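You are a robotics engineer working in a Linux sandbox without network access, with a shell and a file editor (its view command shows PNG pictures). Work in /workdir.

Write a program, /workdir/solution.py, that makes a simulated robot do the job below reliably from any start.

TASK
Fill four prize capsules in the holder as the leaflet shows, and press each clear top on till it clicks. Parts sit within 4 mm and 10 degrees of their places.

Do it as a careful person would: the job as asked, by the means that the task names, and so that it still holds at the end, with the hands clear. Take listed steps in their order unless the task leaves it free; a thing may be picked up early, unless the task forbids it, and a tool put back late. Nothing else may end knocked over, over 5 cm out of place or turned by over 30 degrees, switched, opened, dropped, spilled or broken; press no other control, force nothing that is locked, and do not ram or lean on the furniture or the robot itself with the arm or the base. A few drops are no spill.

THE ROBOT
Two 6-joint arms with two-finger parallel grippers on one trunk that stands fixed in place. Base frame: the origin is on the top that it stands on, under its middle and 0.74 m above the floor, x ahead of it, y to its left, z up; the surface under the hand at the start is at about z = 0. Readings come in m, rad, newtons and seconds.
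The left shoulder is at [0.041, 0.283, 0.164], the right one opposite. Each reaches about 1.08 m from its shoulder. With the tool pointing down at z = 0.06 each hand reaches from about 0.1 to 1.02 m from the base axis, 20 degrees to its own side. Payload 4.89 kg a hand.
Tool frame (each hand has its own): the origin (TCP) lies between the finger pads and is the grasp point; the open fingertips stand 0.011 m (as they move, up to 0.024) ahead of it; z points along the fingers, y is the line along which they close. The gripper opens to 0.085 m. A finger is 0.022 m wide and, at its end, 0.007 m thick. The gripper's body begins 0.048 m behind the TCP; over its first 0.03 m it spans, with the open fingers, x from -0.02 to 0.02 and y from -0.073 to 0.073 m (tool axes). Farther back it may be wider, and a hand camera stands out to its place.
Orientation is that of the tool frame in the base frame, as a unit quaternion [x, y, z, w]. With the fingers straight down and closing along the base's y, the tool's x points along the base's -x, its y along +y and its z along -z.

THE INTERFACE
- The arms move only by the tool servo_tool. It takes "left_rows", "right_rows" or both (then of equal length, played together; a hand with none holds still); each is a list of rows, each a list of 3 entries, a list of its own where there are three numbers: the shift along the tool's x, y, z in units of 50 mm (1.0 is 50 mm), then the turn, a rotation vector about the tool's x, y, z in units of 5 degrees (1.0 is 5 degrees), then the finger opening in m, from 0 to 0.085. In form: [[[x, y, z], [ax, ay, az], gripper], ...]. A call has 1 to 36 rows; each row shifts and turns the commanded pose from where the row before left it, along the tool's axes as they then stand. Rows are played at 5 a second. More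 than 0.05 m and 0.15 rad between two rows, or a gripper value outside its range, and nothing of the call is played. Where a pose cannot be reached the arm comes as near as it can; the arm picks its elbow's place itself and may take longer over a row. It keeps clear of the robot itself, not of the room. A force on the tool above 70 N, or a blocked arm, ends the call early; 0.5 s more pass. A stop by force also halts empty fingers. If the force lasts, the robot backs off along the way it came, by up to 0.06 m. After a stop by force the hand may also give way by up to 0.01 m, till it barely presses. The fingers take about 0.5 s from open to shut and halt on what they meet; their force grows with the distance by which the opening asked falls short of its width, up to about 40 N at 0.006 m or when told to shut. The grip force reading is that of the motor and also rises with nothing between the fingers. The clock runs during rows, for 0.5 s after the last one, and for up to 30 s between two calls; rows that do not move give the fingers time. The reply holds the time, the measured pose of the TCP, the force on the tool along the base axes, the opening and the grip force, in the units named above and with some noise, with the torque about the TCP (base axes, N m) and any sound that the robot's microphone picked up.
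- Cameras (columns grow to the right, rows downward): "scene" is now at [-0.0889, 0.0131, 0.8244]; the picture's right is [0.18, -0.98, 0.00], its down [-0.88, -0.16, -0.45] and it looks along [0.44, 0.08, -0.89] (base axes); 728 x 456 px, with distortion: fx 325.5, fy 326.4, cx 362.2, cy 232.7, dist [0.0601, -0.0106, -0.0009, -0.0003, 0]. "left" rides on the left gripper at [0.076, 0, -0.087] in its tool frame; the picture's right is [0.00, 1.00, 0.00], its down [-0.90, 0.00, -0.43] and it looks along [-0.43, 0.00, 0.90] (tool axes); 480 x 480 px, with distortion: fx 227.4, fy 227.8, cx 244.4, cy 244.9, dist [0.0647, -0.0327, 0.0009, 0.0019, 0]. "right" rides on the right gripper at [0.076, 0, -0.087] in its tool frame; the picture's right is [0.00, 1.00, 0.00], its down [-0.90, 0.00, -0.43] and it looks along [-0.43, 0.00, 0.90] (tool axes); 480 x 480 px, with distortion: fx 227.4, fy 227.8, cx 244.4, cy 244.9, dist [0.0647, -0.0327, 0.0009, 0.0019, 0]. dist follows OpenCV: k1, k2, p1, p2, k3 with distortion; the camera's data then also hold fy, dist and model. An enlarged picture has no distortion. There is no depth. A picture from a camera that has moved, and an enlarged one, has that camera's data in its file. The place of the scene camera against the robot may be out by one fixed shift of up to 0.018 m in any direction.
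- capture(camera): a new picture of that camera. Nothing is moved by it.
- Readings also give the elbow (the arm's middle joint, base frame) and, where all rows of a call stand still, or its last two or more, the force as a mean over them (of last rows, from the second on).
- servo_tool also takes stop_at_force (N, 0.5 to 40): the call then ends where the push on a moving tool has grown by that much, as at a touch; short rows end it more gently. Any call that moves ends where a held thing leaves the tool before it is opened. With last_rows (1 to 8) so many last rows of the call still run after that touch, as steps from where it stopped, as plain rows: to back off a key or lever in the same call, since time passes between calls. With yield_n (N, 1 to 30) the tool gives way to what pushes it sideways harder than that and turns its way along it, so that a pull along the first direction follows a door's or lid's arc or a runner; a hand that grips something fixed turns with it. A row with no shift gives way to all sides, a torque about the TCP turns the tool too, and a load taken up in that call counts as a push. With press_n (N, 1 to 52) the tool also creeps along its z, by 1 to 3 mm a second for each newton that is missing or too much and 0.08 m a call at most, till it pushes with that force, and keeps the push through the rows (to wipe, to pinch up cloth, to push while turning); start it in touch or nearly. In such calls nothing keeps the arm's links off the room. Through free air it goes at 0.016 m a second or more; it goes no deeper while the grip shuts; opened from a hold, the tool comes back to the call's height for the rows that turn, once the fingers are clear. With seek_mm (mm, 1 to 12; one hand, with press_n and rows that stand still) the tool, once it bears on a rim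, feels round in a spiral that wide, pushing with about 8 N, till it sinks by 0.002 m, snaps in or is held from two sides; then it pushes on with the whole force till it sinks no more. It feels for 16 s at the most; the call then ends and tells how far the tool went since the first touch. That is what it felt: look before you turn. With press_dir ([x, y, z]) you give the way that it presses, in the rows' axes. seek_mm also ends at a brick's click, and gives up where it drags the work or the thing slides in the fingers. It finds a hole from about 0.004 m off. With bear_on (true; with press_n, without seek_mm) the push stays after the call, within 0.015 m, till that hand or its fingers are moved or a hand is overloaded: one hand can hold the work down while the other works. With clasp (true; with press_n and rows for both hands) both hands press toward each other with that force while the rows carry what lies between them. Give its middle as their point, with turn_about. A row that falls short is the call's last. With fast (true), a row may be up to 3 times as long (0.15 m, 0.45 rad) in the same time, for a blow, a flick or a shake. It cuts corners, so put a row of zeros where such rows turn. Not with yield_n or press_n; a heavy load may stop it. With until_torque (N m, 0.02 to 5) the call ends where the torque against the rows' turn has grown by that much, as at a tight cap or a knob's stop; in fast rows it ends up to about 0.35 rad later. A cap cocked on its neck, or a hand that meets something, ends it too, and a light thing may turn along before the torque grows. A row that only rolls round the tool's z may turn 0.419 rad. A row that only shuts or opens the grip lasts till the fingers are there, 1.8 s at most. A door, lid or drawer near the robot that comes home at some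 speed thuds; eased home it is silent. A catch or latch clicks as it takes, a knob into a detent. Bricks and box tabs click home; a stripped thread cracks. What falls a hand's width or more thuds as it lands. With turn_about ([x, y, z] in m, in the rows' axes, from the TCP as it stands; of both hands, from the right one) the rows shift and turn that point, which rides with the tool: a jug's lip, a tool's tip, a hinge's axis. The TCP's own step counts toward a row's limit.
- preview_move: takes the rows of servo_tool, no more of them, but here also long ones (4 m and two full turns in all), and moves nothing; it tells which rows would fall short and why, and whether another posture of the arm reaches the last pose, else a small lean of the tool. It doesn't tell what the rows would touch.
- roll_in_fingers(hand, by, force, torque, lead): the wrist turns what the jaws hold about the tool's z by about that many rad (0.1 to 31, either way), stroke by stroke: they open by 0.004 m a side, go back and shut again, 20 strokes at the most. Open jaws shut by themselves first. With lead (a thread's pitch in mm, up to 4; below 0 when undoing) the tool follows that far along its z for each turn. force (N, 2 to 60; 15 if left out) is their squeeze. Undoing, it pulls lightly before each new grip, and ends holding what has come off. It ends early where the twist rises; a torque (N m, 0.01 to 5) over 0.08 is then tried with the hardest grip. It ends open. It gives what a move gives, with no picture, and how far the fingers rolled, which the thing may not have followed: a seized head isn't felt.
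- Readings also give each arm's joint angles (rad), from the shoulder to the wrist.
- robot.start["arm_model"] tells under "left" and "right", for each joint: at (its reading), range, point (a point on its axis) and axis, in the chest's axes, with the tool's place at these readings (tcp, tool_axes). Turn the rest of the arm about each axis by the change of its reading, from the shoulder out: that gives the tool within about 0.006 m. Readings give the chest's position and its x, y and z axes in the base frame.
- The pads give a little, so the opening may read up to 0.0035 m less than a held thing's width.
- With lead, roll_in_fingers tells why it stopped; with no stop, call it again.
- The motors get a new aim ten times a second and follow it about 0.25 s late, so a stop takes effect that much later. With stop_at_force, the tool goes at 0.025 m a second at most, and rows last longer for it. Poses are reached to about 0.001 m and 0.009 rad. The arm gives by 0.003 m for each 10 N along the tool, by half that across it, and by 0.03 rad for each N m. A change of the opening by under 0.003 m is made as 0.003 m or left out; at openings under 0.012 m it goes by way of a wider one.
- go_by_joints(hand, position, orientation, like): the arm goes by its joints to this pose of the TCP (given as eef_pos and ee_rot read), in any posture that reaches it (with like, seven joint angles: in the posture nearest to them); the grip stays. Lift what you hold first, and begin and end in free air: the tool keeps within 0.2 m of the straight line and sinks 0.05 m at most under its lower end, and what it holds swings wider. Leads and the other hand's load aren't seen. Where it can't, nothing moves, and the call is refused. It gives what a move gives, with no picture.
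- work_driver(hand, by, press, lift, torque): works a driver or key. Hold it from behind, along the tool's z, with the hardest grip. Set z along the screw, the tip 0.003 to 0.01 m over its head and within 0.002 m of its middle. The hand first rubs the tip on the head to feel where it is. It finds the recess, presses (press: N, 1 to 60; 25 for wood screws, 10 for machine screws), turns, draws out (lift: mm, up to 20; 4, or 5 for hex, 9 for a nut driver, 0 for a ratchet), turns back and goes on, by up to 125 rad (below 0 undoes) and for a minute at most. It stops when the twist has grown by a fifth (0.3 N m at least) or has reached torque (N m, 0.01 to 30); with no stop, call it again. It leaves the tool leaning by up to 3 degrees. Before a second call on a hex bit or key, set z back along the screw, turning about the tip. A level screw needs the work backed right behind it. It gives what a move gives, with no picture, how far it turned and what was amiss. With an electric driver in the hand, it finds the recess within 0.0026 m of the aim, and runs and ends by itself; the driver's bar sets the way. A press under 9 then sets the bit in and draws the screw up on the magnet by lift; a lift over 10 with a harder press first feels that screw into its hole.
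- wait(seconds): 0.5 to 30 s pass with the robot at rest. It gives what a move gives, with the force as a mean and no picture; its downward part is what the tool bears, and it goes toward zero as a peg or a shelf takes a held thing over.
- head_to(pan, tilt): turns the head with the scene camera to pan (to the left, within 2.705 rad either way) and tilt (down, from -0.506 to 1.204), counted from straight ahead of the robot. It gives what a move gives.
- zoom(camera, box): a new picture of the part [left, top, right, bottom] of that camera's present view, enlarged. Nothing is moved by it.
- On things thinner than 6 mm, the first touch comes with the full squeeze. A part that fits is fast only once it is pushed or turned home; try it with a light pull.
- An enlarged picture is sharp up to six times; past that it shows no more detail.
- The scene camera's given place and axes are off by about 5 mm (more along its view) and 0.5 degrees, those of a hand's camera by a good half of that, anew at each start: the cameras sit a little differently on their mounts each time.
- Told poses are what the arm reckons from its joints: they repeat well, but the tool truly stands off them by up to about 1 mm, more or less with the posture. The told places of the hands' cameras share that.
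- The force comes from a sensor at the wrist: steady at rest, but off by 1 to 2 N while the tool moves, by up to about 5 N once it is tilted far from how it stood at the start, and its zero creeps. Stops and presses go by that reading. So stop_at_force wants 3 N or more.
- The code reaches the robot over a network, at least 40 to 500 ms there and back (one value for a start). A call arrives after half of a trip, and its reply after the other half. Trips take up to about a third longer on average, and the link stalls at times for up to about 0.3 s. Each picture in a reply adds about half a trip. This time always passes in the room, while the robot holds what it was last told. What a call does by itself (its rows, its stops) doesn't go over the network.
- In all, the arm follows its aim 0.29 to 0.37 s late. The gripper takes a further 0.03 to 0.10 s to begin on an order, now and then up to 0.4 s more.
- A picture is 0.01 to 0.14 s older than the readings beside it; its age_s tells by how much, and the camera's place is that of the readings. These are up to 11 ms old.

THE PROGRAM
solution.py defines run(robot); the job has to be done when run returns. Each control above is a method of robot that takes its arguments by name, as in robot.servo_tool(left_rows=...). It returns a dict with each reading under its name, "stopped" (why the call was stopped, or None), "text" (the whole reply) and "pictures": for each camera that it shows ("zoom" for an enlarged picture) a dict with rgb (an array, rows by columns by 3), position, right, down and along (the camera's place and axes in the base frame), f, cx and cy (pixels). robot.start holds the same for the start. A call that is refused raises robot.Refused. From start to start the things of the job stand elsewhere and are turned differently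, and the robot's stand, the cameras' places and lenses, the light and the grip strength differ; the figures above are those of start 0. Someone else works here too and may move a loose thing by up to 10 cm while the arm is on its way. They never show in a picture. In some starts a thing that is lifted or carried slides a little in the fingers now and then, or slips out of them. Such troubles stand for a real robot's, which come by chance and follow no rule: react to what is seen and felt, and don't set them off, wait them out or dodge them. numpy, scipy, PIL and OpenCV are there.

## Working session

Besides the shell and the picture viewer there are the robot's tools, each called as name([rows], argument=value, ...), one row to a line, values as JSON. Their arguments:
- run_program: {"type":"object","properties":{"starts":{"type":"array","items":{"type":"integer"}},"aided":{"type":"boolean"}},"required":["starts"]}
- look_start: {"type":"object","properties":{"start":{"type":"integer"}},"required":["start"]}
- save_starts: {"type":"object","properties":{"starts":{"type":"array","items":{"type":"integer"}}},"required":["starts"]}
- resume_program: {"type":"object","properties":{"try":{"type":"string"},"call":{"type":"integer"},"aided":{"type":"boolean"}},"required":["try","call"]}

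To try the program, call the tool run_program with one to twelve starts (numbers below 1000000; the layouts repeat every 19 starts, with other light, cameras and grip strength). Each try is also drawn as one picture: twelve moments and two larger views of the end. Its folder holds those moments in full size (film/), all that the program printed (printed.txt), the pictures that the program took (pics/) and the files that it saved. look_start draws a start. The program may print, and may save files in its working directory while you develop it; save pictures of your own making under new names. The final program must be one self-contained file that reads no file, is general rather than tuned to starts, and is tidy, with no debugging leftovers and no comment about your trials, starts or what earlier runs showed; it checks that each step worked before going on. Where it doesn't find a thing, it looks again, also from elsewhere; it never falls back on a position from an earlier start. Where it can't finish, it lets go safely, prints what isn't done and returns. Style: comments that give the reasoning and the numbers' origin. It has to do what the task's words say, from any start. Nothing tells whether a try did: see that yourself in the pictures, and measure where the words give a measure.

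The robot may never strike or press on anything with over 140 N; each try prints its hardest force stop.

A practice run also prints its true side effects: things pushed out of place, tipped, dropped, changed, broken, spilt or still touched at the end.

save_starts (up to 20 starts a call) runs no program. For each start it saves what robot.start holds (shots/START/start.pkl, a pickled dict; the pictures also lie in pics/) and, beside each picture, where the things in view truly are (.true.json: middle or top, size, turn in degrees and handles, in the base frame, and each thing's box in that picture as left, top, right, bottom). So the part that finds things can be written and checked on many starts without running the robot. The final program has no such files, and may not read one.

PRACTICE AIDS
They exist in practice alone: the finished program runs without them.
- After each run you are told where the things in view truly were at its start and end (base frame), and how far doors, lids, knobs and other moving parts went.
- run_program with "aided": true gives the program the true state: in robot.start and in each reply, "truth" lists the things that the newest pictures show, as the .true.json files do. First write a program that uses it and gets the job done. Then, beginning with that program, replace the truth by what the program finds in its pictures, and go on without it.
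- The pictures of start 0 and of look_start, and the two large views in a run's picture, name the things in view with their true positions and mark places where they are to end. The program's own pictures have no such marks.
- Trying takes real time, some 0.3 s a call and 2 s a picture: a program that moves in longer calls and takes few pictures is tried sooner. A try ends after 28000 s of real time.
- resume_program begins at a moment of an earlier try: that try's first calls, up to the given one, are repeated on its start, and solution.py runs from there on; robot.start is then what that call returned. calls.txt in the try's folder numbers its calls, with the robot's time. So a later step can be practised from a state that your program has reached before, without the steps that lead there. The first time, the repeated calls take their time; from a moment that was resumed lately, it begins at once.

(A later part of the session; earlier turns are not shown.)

```bash
cd /workdir; cat dev/e_job.py
```

```text
# ------------------------------------------------------------------ the job

YAWS = np.radians(np.arange(-270, 271, 10))
HOVER = 0.05        # this far short of a grip the part is in the middle of the camera's view
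CARRY = 0.042       # the height of a carried part's foot: just over the cups in the holder
LIP = PLATE_TOP + CUP_HEIGHT

# Fingers that hold a prize don't fit into a cup, and from the lip it would fall 16 mm and bounce.
# So it is taken by its tail with the pads' very edge, and the hand then leans: the pads' corner
# dips into the cup, and the prize hangs there nose down, 3 to 5 mm over the floor.
# Each has directions (degrees) that can be its nose, chosen for narrow, nearly parallel flanks;
# how far behind its middle the pads end, and its width there; the lean; and how far ahead of the
# cup's middle the corner must be for nose and fingers to clear the lip by 1 mm.
Tail = collections.namedtuple('Tail', 'noses behind width lean ahead')
TAILS = {'heart': Tail((47, -47), 0.0, 0.021, 0.55, 0.0023),
         'die': Tail(range(0, 360, 90), 0.001, 0.018, 0.45, 0.003),
         'star': Tail(range(0, 360, 72), 0.005, 0.0173, 0.55, 0.0005),
         'flower': Tail(range(0, 360, 72), 0.004, 0.0178, 0.55, 0.0015)}
DIP = 0.0045        # a finger is thin only for its last 6 mm

# The end is the hand's (yaw, pitch) when it lets go; with no yaw the part goes to the table.
Plan = collections.namedtuple('Plan', 'cost hand grip width end')


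def in_sight(slant, distance):
    """The point of the tool frame at that distance from the camera and that angle to the fingers."""
    return CAMERA_PLACE + distance * np.array([-np.sin(slant), 0.0, np.cos(slant)])


def open_for(thing):
    """An opening that leaves about 6 mm on each side."""
    return thing.model.width + 0.013


def off_middle(points, yaw):
    """How far along the closing line the origin lies from halfway between pads that meet these points."""
    extent = points @ heading(yaw + np.pi / 2)
    return -(extent.max() + extent.min()) / 2


def windings(yaws, period):
    """All the yaws within the wrist's range that differ from these by whole periods."""
    yaws = (wrapped(np.array(yaws), period) + period * np.arange(-2, 3)[:, None]).ravel()
    return yaws[abs(yaws) < YAWS[-1]]


def grip_pose(thing, floor, reach, yaw, pitch):
    """The pose whose fingertips go past the thing's waist by that reach, if the floor allows.

    A leaning finger dips a corner; the thing is then taken nearer to that corner.
    """
    waist = thing.place + thing.model.waist * thing.axes[:, 2]
    height, dip, level = waist[2] - floor - 0.0018, abs(np.sin(pitch)), np.cos(pitch)
    corner = min(0.011, (height - 0.001 * level) / (dip + 1e-9))
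    reach = min(reach, (height - corner * dip) / level)
    return pose_with(np.array([np.sign(pitch) * (corner - 0.011), off_middle(thing.model.points @ thing.axes.T, yaw),
                               fingertip(thing.model.width) - reach]), waist, yaw, pitch)


def pad_corner(kind, lean):
    """Between the pads that hold a prize, the corner that dips when the hand leans that way."""
    return np.array([-0.011 * np.sign(lean), 0.0, fingertip(TAILS[kind].width)])


def tail_grip(thing, yaw, lean):
    """The upright pose that takes a prize by the upper 5.5 mm of its tail."""
    nose, behind = np.sign(lean) * heading(yaw), TAILS[thing.kind].behind
    points = thing.model.points @ thing.axes.T
    aside = off_middle(points[points @ nose < 0.001 - behind], yaw)
    return pose_with(pad_corner(thing.kind, lean) + [0.0, aside, 0.0],
                     thing.place - behind * nose + (points[..., 2].max() - 0.0055) * UP, yaw)


def square_yaws(kind, axes):
    """The hand's yaws at which the pads sit square on a part with these axes."""
    if kind not in PRIZES:
        return YAWS
    # The heart is narrowest along its axis and across its slanting sides.
    angles = {'heart': (90, 42, 138, 0), 'die': (0, 90)}.get(kind, (18, 54, 90, 126, 162))
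    yaws = yaw_of(axes) + np.radians(angles)
    if abs(axes[2, 2]) < 0.5:       # on edge: closing along its face, so that it can be rolled flat
        yaws = np.arctan2(axes[1, 2:], axes[0, 2:])
    return windings(yaws, np.pi)


class Job:
    """The leaflet's steps.  Only one arm is out at a time, and the other one parked."""

    def __init__(self, robot):
        self.robot, self.table = robot, Table(robot)
        self.hand = self.table.hands[0]
        self.misses = []        # things that were not there when looked at from close by
        self.scene = np.array([0.3, 0.0, 0.0])      # where the part in work was last known to be
        self.cups = {}          # how far each cup stands from the middle of its ring

    def use(self, hand):
        if hand is not self.hand:
            self.hand.park()
            self.hand = hand
        return hand

    # -------------------------------------------------------------- looking about

    def view_pose(self, point, slant, distance, gap, yaw=None, pitch=0.0):
        """A free pose with that point in plain sight, as near to that yaw and pitch as can be."""
        hand = self.hand
        poses = np.array([pose_with(in_sight(slant, distance), point, each, lean)
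                          for each in YAWS for lean in pitch + np.array([0, 0.2, -0.2, 0.4, -0.4])])
        cost = (hand.choice(poses, gap) + abs(poses[:, 3] - (hand.pose[3] if yaw is None else yaw))
                + 4 * abs(poses[:, 4] - pitch))
        rays = np.linspace(point, poses[:, :3] + tool_axes(poses) @ CAMERA_PLACE, 15, axis=1)
        cost += 6 * (np.minimum(to_mast(rays), self.table.to_fixtures(rays))[:, 3:].min(1) < 0.02)
        if np.isinf(cost.min()):
            raise Trouble(f'the {hand.name} hand cannot look at {np.round(point, 2)}')
        return poses[cost.argmin()]

    def views_from(self, poses):
        views = []
        for pose in poses:
            with contextlib.suppress(Trouble):      # the other views make up for one
                self.hand.travel(pose() if callable(pose) else pose, gap=0.085)
                views.append(self.hand.look())
        return views

    def survey(self, turn=0.0):
        """Whole pictures of the table, from four poses of each hand that keep over the leaflet."""
        views = []
        for hand in sorted(self.table.hands, key=lambda hand: hand is not self.hand):
            self.use(hand)
            poses = np.array([[0.3, 0.4, 0.24, turn, 0.45], [0.47, 0.38, 0.27, turn, 0.2],
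                              [0.44, 0.1, 0.27, turn, 0.2], [0.24, 0.14, 0.24, turn, 0.45]])
            seen = self.views_from(poses * [1, hand.side, 1, hand.side, 1])
            if not seen:
                raise Trouble(f'the {hand.name} hand cannot get over the table')
            if hand.grey is None:
                hand.grey = np.median([view.rgb[:FINGER_ROW] for view in seen], (0, 1, 2))
            views += seen
        return views

    def look_over(self, point, yaw=None):
        """A whole picture of the 15 cm round a point."""
        self.hand.travel(self.view_pose(np.r_[point[:2], 0.0], 0.12, 0.27, 0.085, yaw), gap=0.085)
        return self.hand.look()

    def comb(self):
        """Pictures from lower down and from other sides than those of the survey."""
        views = []
        for hand in sorted(self.table.hands, key=lambda hand: hand is not self.hand):
            self.use(hand)
            for x, y in ((0.2, 0.5), (0.45, 0.45), (0.4, 0.15), (0.15, 0.25), (0.0, 0.18), (0.12, 0.03)):
                with contextlib.suppress(Trouble):
                    views.append(self.look_over([x, hand.side * y], -hand.side * 1.2))
        return views

    def calibrate(self):
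        """Looks at the empty holder from four sides, to place it and to correct the camera."""
        hand, middle = self.hand, on_holder(self.table.holder, PLATE_TOP * UP)
        for turn in (0.0, 0.5):
            views = []
            for yaw, slant, pitch in ((-2.0, 0.1, 0.0), (-0.7, 0.22, 0.3), (0.6, 0.1, 0.0), (1.9, 0.22, 0.2)):
                with contextlib.suppress(Trouble):
                    hand.travel(self.view_pose(middle, slant, 0.2, 0.085, hand.side * (yaw + turn), pitch))
                    views.append(hand.look(middle, 0.1))
            if len(views) >= 3:
                holder, mount, share = fit_holder(views, self.table.holder)
                if share > 0.7:
                    hand.holder, hand.mount, self.table.holder = holder, mount, holder
                    return
        raise Trouble(f'the {hand.name} camera cannot be calibrated on the holder')

    def prepare(self):
        table, views = self.table, []
        for hand in table.hands:
            # The hands start over the leaflet: first up, then out to the sides.
            hand.play(np.r_[hand.place[:2], 0.36, 0.0, 0.0], hand.parking)
        for turn in (0.0, -0.5, 0.5):
            views += self.survey(turn)
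            chart = Chart(views, table)
            table.holder = chart.holder()
            table.leaflet = None if table.holder is None else chart.leaflet(table.holder)
            if table.leaflet is not None:
                break
        else:
            raise Trouble('the holder and the leaflet are not both to be seen')
        for hand in sorted(table.hands, key=lambda hand: hand is not self.hand):
            self.use(hand)
            self.calibrate()
        table.note([view.use_mount(view.hand.mount) for view in views])

    def look_into(self, colour, radius=0.036):
        """An enlargement of what stands on a ring.  From straight above, the lamps would glare on it."""
        middle = ring_middle(self.hand.holder, colour) + 0.012 * UP
        self.hand.travel(self.view_pose(middle, 0.25, 0.15, self.hand.gap))
        return self.hand.look(middle, radius)

    def rummage(self, kind):
        """Looks for a part on the holder from close by; among its colours the survey can't tell one."""
        table, hand = self.table, self.hand
        for colour in sorted(RINGS, key=lambda colour: length(ring_middle(hand.holder, colour) - self.scene)):
            if ('top', colour) in table.placed:
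                continue
            view = self.look_into(colour, 0.06)
            sight = measure(view, kind, ring_middle(hand.holder, colour), PLATE_TOP)
            if kind == 'top' and veiled(view, self.seat(hand, colour, colour)):
                sight = Sight(self.seat(hand, kind, colour), np.eye(3), 1.0)
            if sight.quality > 0.55:
                table.loose = [thing for thing in table.loose if length((thing.place - sight.place)[:2]) > 0.015]
                table.loose.append(Thing(kind, sight.place, 1.0))
                return

    def find(self, kind, colour):
        """The likeliest thing of that kind, and of the tops the nearest to that ring."""
        ring = ring_middle(self.table.holder, colour)

        def belief(thing):
            doubts = sum(miss.kind == kind and length(miss.place - thing.place) < 0.02 for miss in self.misses)
            return min(thing.score, 0.8) * 0.6 ** doubts
        for search, least in ((None, 0.45), (self.survey, 0.3), (self.comb, 0.0)):
            if search:
                self.table.note(search())
                self.rummage(kind)
            things = [thing for thing in self.table.loose if thing.kind == kind and belief(thing) > least]
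            if things:
                thing = max(things, key=lambda thing: belief(thing) - 0.3 * length(thing.place - ring))
                self.scene = thing.place
                return thing
        raise Stuck(f'no {kind} is to be seen')

    def inspect(self, thing, view=None):
        """Measures a loose thing in that view, or from where the hand is."""
        table, kind = self.table, thing.kind
        view = view or self.hand.look(thing.place, thing.model.radius + 0.018)
        sight = measure(view, kind, thing.place, table.floor_under(kind, thing.place))
        if sight.quality < 0.45:
            table.loose.remove(thing)
            self.misses.append(thing)
            raise Trouble(f'the {kind} is not where it was seen')
        if kind in ('star', 'flower', 'die') and sight.axes[2, 2] > 0.9:
            # A cup hides the loop and the die's sides; there, its front is kept track of.
            in_cup = table.ring_at(sight.place)
            turn = None if in_cup else 0.0 if kind == 'die' else loop_side(view, kind, sight)
            change = yaw_of(thing.axes) - yaw_of(sight.axes)
            if turn is None and thing.keyed and (in_cup or length(sight.place - thing.place) < 0.005):
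                turn = change - wrapped(change, thing.model.period)
            thing.keyed = turn is not None
            sight = sight._replace(axes=sight.axes @ about_z(turn or 0.0))
        thing.place, thing.axes, thing.score = sight.place, sight.axes, 1.0
        table.loose = [other for other in table.loose
                       if other is thing or length((other.place - thing.place)[:2]) > 0.015]

    # -------------------------------------------------------------- moving parts

    def grip_costs(self, hand, thing, grips):
        cost = sum(hand.choice(backed(grips, back), open_for(thing), thing) for back in (0, HOVER)) / 2
        # Changing arms takes time, and an arm works best on its own side.
        return (cost + 0.3 * abs(grips[:, 3] - hand.pose[3]) + (hand is not self.hand)
                + 12 * max(0.0, -hand.side * thing.place[1] - 0.05))

    def grips(self, hand, thing, yaws, pitches, reach):
        """Poses for gripping a thing by its waist, and what each costs."""
        floor = thing.place[2] - thing.model.depth(thing.axes)
        poses = np.array([grip_pose(thing, floor, reach, yaw, pitch) for yaw in yaws for pitch in pitches])
        return poses, self.grip_costs(hand, thing, poses)

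    def seat(self, hand, kind, colour):
        """Where the middle of that ring's cup, or of the top that lies loose on it, belongs."""
        shift, foot = (self.cups[colour], TOP_SEAT) if kind == 'top' else (0.0, PLATE_TOP)
        return np.r_[ring_middle(hand.holder, colour)[:2] + shift, foot + MODELS[kind].depth(np.eye(3))]

    def hanging(self, hand, kind, colour, yaw, lean):
        """The pose in which the hand lets a prize go in that cup."""
        corner = np.r_[ring_middle(hand.holder, colour)[:2] + self.cups[colour], LIP - DIP]
        return pose_with(pad_corner(kind, lean), corner + TAILS[kind].ahead * np.sign(lean) * heading(yaw), yaw, lean)

    def seating_plan(self, hand, thing, colour):
        """An upright grip that takes a cup or a top straight to its place."""
        grips, cost = self.grips(hand, thing, YAWS, [0.0], 0.0095)
        tcp = self.seat(hand, thing.kind, colour) + (grips[0, 2] - thing.place[2] + 0.002) * UP
        cost = cost[:, None] + 0.2 * abs(YAWS - grips[:, 3:4]) + hand.choice(
            np.array([np.r_[tcp, yaw, 0.0] for yaw in YAWS]), open_for(thing), thing)
        first, last = np.unravel_index(cost.argmin(), cost.shape)
< truncated lines 284-336 >
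...on it from another side.
                hand, hover = self.hand, self.view_pose(thing.place, 0.2, 0.15, open_for(thing),
                                                        start[3] + (1.5 if looks == 1 else -1.5))
            elif looks and hand is self.hand and length((hand.pose - hover) / [0.01, 0.01, 0.01, 0.25, 0.1]) < 1:
                return plan
            self.use(hand).travel(hover, gap=open_for(thing))
            self.inspect(thing)
        raise Trouble(f'the {thing.kind} does not look the same twice')

    def pick(self, thing, grip, width):
        hand, model = self.hand, thing.model
        hand.play(backed(grip, 0.036))
        if hand.land(grip) > 0.003:
            hand.failed.append(grip)
            raise Trouble(f'the fingers met something on their way to the {thing.kind}')
        hand.set_gap(width - 0.004)
        if not hand.holds() or not -0.004 < hand.gap - width < 0.008:
            raise Trouble(f'the fingers missed the {thing.kind}')
        rise = max(0.015, CARRY - (thing.place[2] - model.depth(thing.axes)))
        self.table.loose.remove(thing)
        closing = hand.axes[:, 1]       # along this line the pads have pushed it to where it was meant to be
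        place = thing.place + closing * (closing @ (hand.place - grip[:3]))
        thing.place, thing.axes = (place - hand.place) @ hand.axes, hand.axes.T @ thing.axes
        hand.load = thing
        lifts = np.array([raised(backed(hand.pose, back), rise - back * np.cos(grip[4])) for back in (0, 0.025, 0.05)])
        hand.play(raised(hand.pose, 0.006), lifts[(hand.room(lifts, hand.gap) > 0).argmax()], step=0.012)
        self.check_load()

    def check_load(self):
        """Makes sure that the part is still held, and measures how."""
        hand, thing = self.hand, self.hand.load
        place, axes = hand.place + hand.axes @ thing.place, hand.axes @ thing.axes
        if not hand.holds():
            raise Trouble(f'the {thing.kind} slipped out of the fingers')
        sight = measure_held(hand.look(place, thing.model.radius + 0.012), thing.kind, place, axes, hand.axes)
        if sight.quality > 0.45:
            thing.place, thing.axes = (sight.place - hand.place) @ hand.axes, hand.axes.T @ sight.axes

    def put(self, pose):
        """Lowers the load to that pose, or till it touches.  Returns how far short it ended."""
        self.hand.play(raised(pose, max(0.009, self.hand.place[2] - pose[2] - 0.005)), step=0.01)
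        short = self.hand.land(pose)
        if not self.hand.holds():
            raise Trouble(f'the {self.hand.load.kind} slipped out of the fingers')
        return short

    def let_go(self, widening=0.012):
        hand, thing = self.hand, self.hand.load
        thing.place, thing.axes, hand.load = hand.place + hand.axes @ thing.place, hand.axes @ thing.axes, None
        # It comes to rest on whichever side is nearest to lying flat.
        side = abs(thing.axes[2]).argmax()
        down = thing.axes[:, side] * np.sign(thing.axes[2, side])
        thing.axes = Rotation.align_vectors([UP], [down])[0].as_matrix() @ thing.axes
        thing.place[2] = self.table.floor_under(thing.kind, thing.place) + thing.model.depth(thing.axes)
        self.table.loose.append(thing)
        self.scene = thing.place
        hand.set_gap(hand.gap + widening)
        hand.withdraw(HOVER)

    def set_aside(self, pitch):
        """Sets the load down at that lean, on an open spot from where it can be taken in any way."""
        hand, thing, table = self.hand, self.hand.load, self.table
        spots = GRID[::14, ::14].reshape(-1, 3)
        spots = spots[(table.to_things(spots) > 0.065) & (table.to_fixtures(spots) > 0.06) & (spots[:, 0] > 0.1)]
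        far = length(spots[:, :2] - hand.place[:2]) + length(spots[:, :2] - table.holder[:2])
        hand.load = None
        choices = []
        for spot, distance in sorted(zip(spots, far), key=lambda entry: entry[1])[:80]:
            blocked = hand.room(np.array([np.r_[spot[:2], 0.025, yaw, 0.0] for yaw in YAWS[9:45:2]]), 0.064) < 0
            poses = np.array([pose_with(thing.place, spot, yaw, pitch) for yaw in YAWS])
            axes = tool_axes(poses)
            lowest = fingertip(hand.gap) * np.cos(pitch) + 0.011 * abs(np.sin(pitch))
            poses[:, 2] = max(poses[0, 2] + thing.model.depth(axes[0] @ thing.axes) - 0.001, lowest + 0.001)
            cost = (hand.choice(poses, open_for(thing)) + hand.choice(backed(poses, HOVER), open_for(thing))
                    + hand.choice(raised(poses, CARRY), hand.gap) + 0.3 * abs(YAWS - hand.pose[3]))
            if thing.kind in PRIZES:
                cost += 0.6 * abs(wrapped(np.array([yaw_of(each @ thing.axes) for each in axes]) - table.holder[2]))
            choices.append((cost.min() + 8 * blocked.mean() + 8 * distance, poses[cost.argmin()]))
        hand.load = thing
        cost, pose = min(choices, key=lambda entry: entry[0], default=(np.inf, None))
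        if np.isinf(cost):
            raise Trouble(f'there is no room to set the {thing.kind} down')
        hand.travel(raised(pose, CARRY))
        self.put(pose)
        self.let_go()

    def set_in(self, colour, yaw, lean):
        """Puts the load in its place on that ring.  Returns False if it is held too crookedly."""
        hand, thing = self.hand, self.hand.load

        def end():
            if thing.kind in PRIZES:
                return self.hanging(hand, thing.kind, colour, yaw, lean)
            # A cup is set down in touch.  A top is let go just short, so as not to rock cup and prize.
            short = 0.001 if thing.kind == 'top' else -0.001
            return pose_with(thing.place, self.seat(hand, thing.kind, colour) + short * UP, yaw)
        pose = end()
        axes = tool_axes(pose)
        foot = pose[2] + axes[2] @ thing.place - thing.model.depth(axes @ thing.axes)
        hand.travel(raised(pose, CARRY - foot))
        self.check_load()
        if -thing.axes[2, 2] < np.cos(0.2):
            return False
        self.put(end())
        self.let_go(0.0015 if thing.kind in PRIZES else 0.012)
        return True

    def bring(self, thing, colour=None):
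        """Moves a thing to that ring, or to a better place on the table where that cannot be done at once."""
        plan = self.approach(thing, colour)
        if plan is None:
            others = [other for other in self.table.loose if other is not thing
                      and length(other.place - thing.place) < 0.09 and not self.table.ring_at(other.place)]
            if not colour or not others:
                raise Trouble(f'there is no way to grip the {thing.kind}')
            self.bring(min(others, key=lambda other: length(other.place - thing.place)))
            return
        self.pick(thing, plan.grip, plan.width)
        yaw, pitch = plan.end
        if yaw is None or not self.set_in(colour, yaw, pitch):
            self.set_aside(pitch if yaw is None else 0.0)

    # -------------------------------------------------------------- the leaflet's steps
    # Each does what comes next for its part, and enters it as placed once the result is checked.

    def cup_stands(self, view, colour):
        """Whether the cup stands upright in its ring.  Notes how far from the middle."""
        middle = ring_middle(self.hand.holder, colour) + CUP_HEIGHT / 2 * UP
        sight = fit_round(view, colour, middle, np.eye(3), 0.003 * np.eye(3)[:2], 0.03 * np.eye(3)[:2])
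        offset = (sight.place - middle)[:2]
        stands = sight.quality > 0.45 and sight.axes[2, 2] > np.cos(0.1) and length(offset) < 0.0025
        if stands:
            self.cups[colour] = offset
        return stands

    def seat_cup(self, colour):
        cup = self.find(colour, colour)
        if self.table.ring_at(cup.place) == colour and self.cup_stands(self.look_into(colour), colour):
            self.table.enter((colour, colour), cup)
            self.table.built[colour] = LIP
        else:
            self.bring(cup, colour)

    def nudge(self, middle, offset, turn):
        """Drags a prize in its cup by bearing on it with the shut fingertips.

        They have 2 mm of play each way inside the lip.  The hand turns about its own axis,
        which swings the prize's offset round as well; the stroke allows for that.
        """
        hand, spin = self.hand, about_z(turn)[:2, :2]
        stroke = -2 * np.linalg.solve(np.eye(2) + spin, spin @ offset)
        stroke *= min(1.0, 0.004 / length(stroke))
        starts = np.array([np.r_[middle[:2] - stroke / 2, LIP + 0.008 + fingertip(0), yaw, 0.0] for yaw in YAWS])
        cost = (hand.choice(starts, 0.0) + hand.choice(starts + [0, 0, 0, turn, 0], 0.0)
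                + abs(YAWS - hand.pose[3]))
        start = starts[cost.argmin()]
        hand.travel(start, gap=0.0)
        if hand.land(np.r_[start[:2], middle[2] + 0.0015 + fingertip(0), start[3:]]) < 0.003:
            hand.play(still=3, press_n=4)
            hand.play(hand.pose + np.r_[stroke, 0.0, turn, 0.0], step=0.002, press_n=4)
        hand.play(np.r_[hand.pose[:2], start[2], hand.pose[3:]], step=0.01)

    def error(self, prize, colour):
        """How far a prize lies from the middle of that ring, and the turn that would set it right."""
        holder = self.hand.holder
        return (prize.place - ring_middle(holder, colour))[:2], wrapped(holder[2] - yaw_of(prize.axes), prize.period())

    def fill_cup(self, kind):
        colour = PRIZES[kind]
        prize = self.find(kind, colour)
        if self.table.ring_at(prize.place) != colour:
            self.bring(prize, colour)
            return
        for strokes in range(10):
            view = self.look_into(colour)
            self.inspect(prize, view)
            self.cup_stands(view, colour)
            if self.table.ring_at(prize.place) != colour:
                return
            if prize.axes[2, 2] < 0.9:
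                raise Trouble(f'the {kind} lies tumbled in its cup')
            # Allowed are 4 mm and 10 degrees; the rest is kept for errors of measurement and for the top's jolt.
            offset, turn = self.error(prize, colour)
            if max(length(offset) / 0.0015, abs(turn) / np.radians(3)) < (1.0 if strokes < 4 else 1.6):
                self.table.enter((kind, colour), prize)
                return
            turn = np.clip(turn, -1.2, 1.2)
            self.nudge(np.r_[prize.place[:2] - offset, prize.post()[2]], offset, turn)
            prize.axes = about_z(turn) @ prize.axes
        raise Trouble(f'the {kind} will not stay in the middle of its cup')

    def press_top(self, colour):
        """Presses a top with the shut fingertips, harder and harder.  Returns whether it has clicked."""
        hand, clicks = self.hand, self.table.clicks
        apex = self.seat(hand, 'top', colour) + TOP_HEIGHT / 2 * UP
        poses = np.array([np.r_[apex + (0.012 + fingertip(0)) * UP, yaw, 0.0] for yaw in YAWS])
        above = poses[(hand.choice(poses, 0.0) + abs(YAWS - hand.pose[3])).argmin()]
        hand.travel(above, gap=0.0)
        hand.land(raised(above, -0.013))
        # A top that has caught on the cup's lip stands some 4 mm too high.
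        if hand.place[2] - fingertip(0) < apex[2] + 0.002:
            for force in (15, 30, 42, 52):
                if self.table.clicks == clicks:
                    hand.play(still=7, press_n=force)
        hand.play(raised(above, 0.02), step=0.01)
        return self.table.clicks > clicks

    def close_capsule(self, kind):
        colour, table = PRIZES[kind], self.table
        top = self.find('top', colour)
        if table.ring_at(top.place) != colour:
            self.bring(top, colour)
            return
        # This is the last chance to see to the prize.
        view, prize = self.look_into(colour), table.placed[kind, colour]
        if not veiled(view, self.seat(self.hand, colour, colour)):
            table.loose.remove(top)
            raise Trouble(f'the top has not stayed on the {colour} cup')
        sight = measure(view, kind, prize.place, table.floor_under(kind, prize.place))
        if sight.quality > 0.55 and length((sight.place - self.seat(self.hand, colour, colour))[:2]) > 0.003:
            self.bring(top)
            table.loose.append(table.placed.pop((kind, colour)))
        elif self.press_top(colour):
            table.enter(('top', colour), top)
            table.built[colour] = TOP_SEAT + TOP_HEIGHT
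        else:
            self.bring(top, colour)

    def recover(self):
        """Lets go of what is held, gets clear, and looks what has become of the things near by."""
        hand = self.hand
        if hand.load is not None and hand.holds():
            with contextlib.suppress(Trouble):
                self.set_aside(np.clip(np.arctan2(hand.load.axes[0, 2], -hand.load.axes[2, 2]), -0.55, 0.75))
        if hand.load is not None and hand.holds():
            hand.land(raised(hand.pose, -hand.place[2]))
            self.let_go()
        lost, hand.load = hand.load, None
        if lost:
            self.scene = hand.place
        if hand.opening > 0.01 and hand.place[2] < 0.05:
            hand.set_gap(min(0.085, hand.gap + 0.012))
        if hand.place[2] < 0.07:
            hand.withdraw(0.04)
        with contextlib.suppress(Trouble):
            self.table.note([self.look_over(self.scene)])
            if lost and off_plate(self.table.holder, self.scene) < 0.04:
                self.rummage(lost.kind)

    def undone(self):
        """What is left of the leaflet's steps, as (method, part, words)."""
        steps = [((colour, colour), self.seat_cup, colour, f'the {colour} cup on its ring') for colour in RINGS]
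        steps += [((kind, colour), self.fill_cup, kind, f'the {kind} in the {colour} cup')
                  for kind, colour in PRIZES.items()]
        steps += [(('top', colour), self.close_capsule, kind, f'a top clicked on the {colour} cup')
                  for kind, colour in reversed(PRIZES.items())]
        return [step for entry, *step in steps if entry not in self.table.placed]

    def work(self):
        """Keeps at the first step that is not done, recovering from what goes wrong on the way."""
        attempts = collections.Counter()
        while self.undone():
            step, part, words = self.undone()[0]
            attempts[words] += 1
            if attempts[words] > 20:
                raise Stuck(f'20 attempts have not got {words}')
            try:
                step(part)
            except (Trouble, self.robot.Refused) as trouble:
                print(f'Trying again: {trouble}.')
                self.recover()


def run(robot):
    job = Job(robot)
    try:
        job.prepare()
        job.work()
        print('All four capsules are filled and closed.')
    except (Stuck, Trouble, robot.Refused) as trouble:
        print(f'Stopped: {trouble}.  Not done: {"; ".join(words for _, _, words in job.undone())}.')
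    with contextlib.suppress(Trouble, robot.Refused):
        job.hand.park()
```

```bash
cd /workdir; sed -n 280,340p dev/e_job.py
```

```text
        tcp = self.seat(hand, thing.kind, colour) + (grips[0, 2] - thing.place[2] + 0.002) * UP
        cost = cost[:, None] + 0.2 * abs(YAWS - grips[:, 3:4]) + hand.choice(
            np.array([np.r_[tcp, yaw, 0.0] for yaw in YAWS]), open_for(thing), thing)
        first, last = np.unravel_index(cost.argmin(), cost.shape)
        return Plan(cost.min(), hand, grips[first], thing.model.width, (YAWS[last], 0.0))

    def hanging_plan(self, hand, thing, colour):
        """A grip by the tail that takes a prize straight into its cup, turned as nearly right as can be."""
        tail, plans = TAILS[thing.kind], []
        for lean in (tail.lean, -tail.lean):
            yaws = windings(yaw_of(thing.axes) + np.radians(tail.noses) + np.pi * (lean < 0), 2 * np.pi)
            grips = np.array([tail_grip(thing, yaw, lean) for yaw in yaws])
            ends = np.array([self.hanging(hand, thing.kind, colour, yaw, lean) for yaw in YAWS])
            turns = YAWS - yaws[:, None]
            miss = wrapped(turns + yaw_of(thing.axes) - hand.holder[2], thing.period())
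            cost = (self.grip_costs(hand, thing, grips)[:, None] + 0.2 * abs(turns) + 2.5 * abs(miss).clip(0.09)
                    + hand.choice(raised(ends, 2 * DIP), tail.width, thing)
                    + hand.choice(backed(ends, HOVER), tail.width, thing))
            first, last = np.unravel_index(cost.argmin(), cost.shape)
            plans.append(Plan(cost.min(), hand, grips[first], tail.width,
                              (YAWS[last] - miss[first, last].clip(-0.09, 0.09), lean)))
        return min(plans, key=lambda plan: plan.cost)

    def aside_plan(self, hand, thing):
        """A grip, leaning if need be, to set the thing down in the open, rolled over if it is tumbled."""
        square = square_yaws(thing.kind, thing.axes)
        reach = 0.008 if thing.kind in PRIZES else 0.0095
        plans = []
        for yaws, extra in ((square, 0.0), (YAWS, 2.0)):
            grips, cost = self.grips(hand, thing, yaws, np.arange(-0.8, 0.81, 0.2), reach)
            cost = cost + extra + 4 * abs(grips[:, 4])
            grip = grips[cost.argmin()]
            plans.append(Plan(cost.min() + 8, hand, grip, thing.model.width, (None, grip[4])))
        if thing.axes[2, 2] < 0.5 and thing.place[2] - thing.model.depth(thing.axes) < 0.001:
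            # Gripped at one lean and let go at the other, it turns by 75 degrees and tips the rest.
            for first, last in ((0.75, -0.55), (-0.55, 0.75)):
                grips, cost = self.grips(hand, thing, square, [first], 0.001)
                ends = tool_axes(np.column_stack([grips[:, :4], np.full(len(grips), last)]))
                rises = np.einsum('nj,nij,i->n', ends[:, 2], tool_axes(grips), thing.axes[:, 2])
                cost[rises < thing.axes[2, 2] + 0.5] = np.inf
                plans.append(Plan(cost.min(), hand, grips[cost.argmin()], thing.model.width, (None, last)))
        return min(plans, key=lambda plan: plan.cost)

    def approach(self, thing, colour):
        """Plans and looks by turns, till the hand hovers over the grip that it is going to take."""
        start = self.hand.pose
        for looks in range(7):
            plans = [self.aside_plan(hand, thing) for hand in self.table.hands]
            if colour and thing.axes[2, 2] > 0.9:
                direct = self.hanging_plan if thing.kind in PRIZES else self.seating_plan
                plans += [direct(hand, thing, colour) for hand in self.table.hands]
            plan = min(plans, key=lambda plan: plan.cost)
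            if np.isinf(plan.cost):
                return None
            hand, hover = plan.hand, backed(plan.grip, HOVER)
            if looks in (1, 2) and not thing.keyed and thing.axes[2, 2] > 0.9:
                # The prize hides its own loop: look down on it from another side.
                hand, hover = self.hand, self.view_pose(thing.place, 0.2, 0.15, open_for(thing),
                                                        start[3] + (1.5 if looks == 1 else -1.5))
            elif looks and hand is self.hand and length((hand.pose - hover) / [0.01, 0.01, 0.01, 0.25, 0.1]) < 1:
                return plan
```

```bash
cd /workdir; cat dev/a_head.py dev/b1_view.py
```

```text
"""Fill four prize capsules in their holder, as the leaflet shows, and click the tops on.

The leaflet's steps: each cup on the ring of its own colour; heart into blue, die into
pink; star into green, flower into yellow; a clear top on each.

The hand cameras do all the seeing.  A survey from above finds holder, leaflet and parts,
and the holder's rings then serve to calibrate each camera.  Every part is measured from
close by before it is gripped, again in the fingers, and once more where it has been put.

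Lengths are in metres and angles in radians, in the base frame unless said otherwise.
"""
import collections
import contextlib
import itertools

import cv2
import numpy as np
from scipy.optimize import minimize
from scipy.spatial.transform import Rotation

UP = np.array([0.0, 0.0, 1.0])
NONE = np.zeros((0, 3))

# ------------------------------------------------------------------ what is to be built
# Sizes were measured on the parts with the hand cameras and the fingers.

# The holder's frame: x points from the pink and blue rings to the yellow and green ones.
RINGS = {'green': (0.042, -0.042), 'yellow': (0.042, 0.042),
         'blue': (-0.042, -0.042), 'pink': (-0.042, 0.042)}
PRIZES = {'heart': 'blue', 'die': 'pink', 'star': 'green', 'flower': 'yellow'}
PLATE_HALF, PLATE_TOP = 0.083, 0.008
RING_INSIDE, RING_OUTSIDE, RING_TOP = 0.0162, 0.02875, 0.015
CUP_RADIUS, CUP_HEIGHT, CUP_FLOOR, LIP_INSIDE = 0.025, 0.028, 0.004, 0.01925
TOP_RADIUS, TOP_HEIGHT = 0.0255, 0.027
TOP_SEAT = 0.031                 # height of a top's rim as it lies loose on its cup
LEAFLET_HALF, LEAFLET_BACK, LEAFLET_HEIGHT = 0.21, 0.193, 0.265


class Trouble(Exception):
    """A step did not work; the caller may try it anew."""


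class Stuck(Exception):
    """Nothing is left to try."""


def wrapped(angle, period=2 * np.pi):
    """The angle brought to within half a period of zero."""
    return (angle + period / 2) % period - period / 2


def about_z(angle):
    return Rotation.from_rotvec(angle * UP).as_matrix()


def heading(angle):
    """Level unit vectors at these angles."""
    return np.stack([np.cos(angle), np.sin(angle), np.zeros_like(angle)], -1)


def length(vectors):
    return np.sqrt((vectors * vectors).sum(-1))


# ------------------------------------------------------------------ pictures

# Hue in degrees, as (middle, half width), once the camera's colour cast is taken out.
HUES = {'yellow': (48, 14), 'green': (125, 35), 'blue': (210, 22), 'pink': (333, 13),
        'heart': (357, 13), 'star': (25, 13), 'flower': (277, 25)}
WAYS = heading(np.arange(60) * np.pi / 30)[:, :2]


def ramp(values, low, high):
    return np.clip((values - low) / (high - low), 0, 1)


def blurred(image, sigma):
    return cv2.GaussianBlur(image, (0, 0), sigma)


def sampled(image, pixels):
    pixels = pixels.astype(np.float32)
    return cv2.remap(image, pixels[..., 0], pixels[..., 1], cv2.INTER_LINEAR,
                     borderMode=cv2.BORDER_REPLICATE)


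def saturation(image):
    """The 0.08 keeps the grain of nearly black places from counting as colour."""
    return np.ptp(image, axis=2) / (image.max(2) + 0.08)


def likeness(image, colour):
    """From 0 to 1: how well each pixel shows one of the parts' colours."""
    middle, half = HUES[colour]
    off = abs(wrapped(cv2.cvtColor(image, cv2.COLOR_RGB2HSV)[..., 0] - middle, 360))
    return ramp(off, half + 3, half - 3) * ramp(saturation(image), 0.15, 0.35)


class View:
    """A hand camera's picture, with the camera's place corrected for its mount."""

    def __init__(self, picture, hand):
        self.picture, self.rgb = picture, picture['rgb']
        self.hand, self.pose = hand, hand.pose
        self.told_axes = Rotation.from_matrix(
            np.column_stack([picture[key] for key in ('right', 'down', 'along')])).as_matrix()
        self.use_mount(hand.mount)

    def use_mount(self, mount):
        self.place = self.picture['position'] + self.told_axes @ mount[:3]
        self.axes = self.told_axes @ cv2.Rodrigues(mount[3:])[0]
        return self

    def image(self):
        """RGB in which the grey table has no colour and a brightness of about 0.7."""
        return (self.rgb * (0.7 / self.hand.grey)).astype(np.float32)

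    def pixels(self, points):
        lens = self.picture
        local = (points - self.place) @ self.axes
        flat = local[..., :2] / np.maximum(local[..., 2:], 1e-3)
        if 'dist' in lens:
            k1, k2, p1, p2, _ = lens['dist']
            x, y = flat[..., 0], flat[..., 1]
            r2 = np.minimum(x * x + y * y, 2.5)     # the lens model folds back beyond the corners
            flat = flat * (1 + k1 * r2 + k2 * r2 * r2)[..., None] + np.stack(
                [2 * p1 * x * y + p2 * (r2 + 2 * x * x), 2 * p2 * x * y + p1 * (r2 + 2 * y * y)], -1)
        return flat * [lens['f'], lens.get('fy', lens['f'])] + [lens['cx'], lens['cy']]

    def on_level(self, pixel, height):
        """Where the ray through a pixel of an enlargement meets that height."""
        lens = self.picture
        ray = self.axes @ np.r_[(pixel - [lens['cx'], lens['cy']]) / lens['f'], 1.0]
        return self.place + ray * (height - self.place[2]) / ray[2]

    def scale(self, point):
        """Pixels to the metre at that point."""
        return self.picture['f'] / ((point - self.place) @ self.axes[:, 2])

    def inside(self, pixels, margin=2):
        return ((pixels > margin) & (pixels < np.array(self.rgb.shape[1::-1]) - 1 - margin)).all(-1)


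def turned_body(*profile):
    """Points of a round body from its profile of (radius, height)."""
    spokes = heading(np.arange(120) * np.pi / 60)
    return np.vstack([radius * spokes + height * UP for radius, height in profile])


def edges_near(image, sign, pixels, reach):
    """Offsets along WAYS to the strongest edge within reach, and whether there is one.

    With sign 1 the image must grow outward, with -1 fall; with 0 any change counts.
    """
    steps = np.linspace(-reach, reach, 2 * int(max(reach, 3)) + 1)
    strip = sampled(image, pixels[:, None] + steps[:, None] * WAYS[:, None])
    slope = np.gradient(strip.reshape(len(WAYS), len(steps), -1), steps, axis=1)
    strength = sign * slope[..., 0] if sign else length(slope)
    best = strength.argmax(1)
    inner = best.clip(1, len(steps) - 2)
    before, peak, after = (strength[np.arange(len(WAYS)), inner + k] for k in (-1, 0, 1))
    between = (before - after) / np.minimum(2 * (before - 2 * peak + after), -1e-9)
    within = ((pixels > 2) & (pixels < np.array(image.shape[1::-1]) - 3)).all(1)
    found = within & (best == inner) & (peak > 0.2 * np.percentile(peak, 75))
    return steps[inner] + between.clip(-1, 1) * (steps[1] - steps[0]), found


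def fit_outlines(outlines, guess, spread, reaches):
    """Fits values so that convex outlines fall on edges of the pictures.

    An outline is (image, sign, points, project), and project(values, points) gives pixels.
    In each round the outermost points are matched with edges within reach.  The spread says
    how far the guess is trusted.  Returns the values and the share of the outlines that fits.
    """
    values, spread = np.array(guess, float), np.array(spread, float)
    for reach in reaches:
        marks = []
        for image, sign, points, project in outlines:
            pixels = project(values, points)
            rim = (pixels @ WAYS.T).argmax(0)
            offset, found = edges_near(image, sign, pixels[rim], reach)
            marks.append((project, points[rim][found], WAYS[found],
                          ((pixels[rim] * WAYS).sum(1) + offset)[found]))

        def misses(trial):
            return np.concatenate([(project(trial, points) * ways).sum(1) - edge
                                   for project, points, ways, edge in marks])
        for _ in range(4):
            miss = misses(values)
            slopes = np.column_stack([misses(values + 0.01 * step) - miss for step in np.diag(spread)]) / 0.01
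            weighted = slopes.T / (1 + (miss / max(1.0, reach / 5)) ** 2)
            # Neighbouring edges err alike, so some thirty of them count as one against the guess.
            values = values - spread * np.linalg.solve(weighted @ slopes + 30 * np.eye(len(values)),
                                                       weighted @ miss + 30 * (values - guess) / spread)
    return values, (abs(misses(values)) < 1.5).sum() / (len(WAYS) * len(outlines))


# ------------------------------------------------------------------ the holder

def on_holder(holder, points):
    return points @ about_z(holder[2]).T + [holder[0], holder[1], 0.0]


def ring_middle(holder, colour):
    return on_holder(holder, np.r_[RINGS[colour], PLATE_TOP])


def fit_holder(views, holder):
    """Finds the camera's mount and the holder's place together from several sides.

    A mount error turns with the wrist and the holder does not, which tells the two apart.
    """
    hole = turned_body((RING_INSIDE, PLATE_TOP))
    wall = turned_body((RING_OUTSIDE, PLATE_TOP), (RING_OUTSIDE, RING_TOP))
    outlines = []
    for view in views:
        def project(values, points, view=view):
            return view.use_mount(values[3:]).pixels(on_holder(values, points))
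        image = blurred(saturation(view.image()), 0.8)
        for place in RINGS.values():
            outlines += [(image, 1, hole + np.r_[place, 0], project),
                         (image, -1, wall + np.r_[place, 0], project)]
    # The spreads are the mounts' stated errors: about 3 mm and 0.3 degrees.
    values, share = fit_outlines(outlines, np.r_[holder, np.zeros(6)],
                                 [0.02, 0.02, 0.1] + [0.003] * 3 + [0.005] * 3, (24, 12, 5, 3))
    return values[:3], values[3:], share
```

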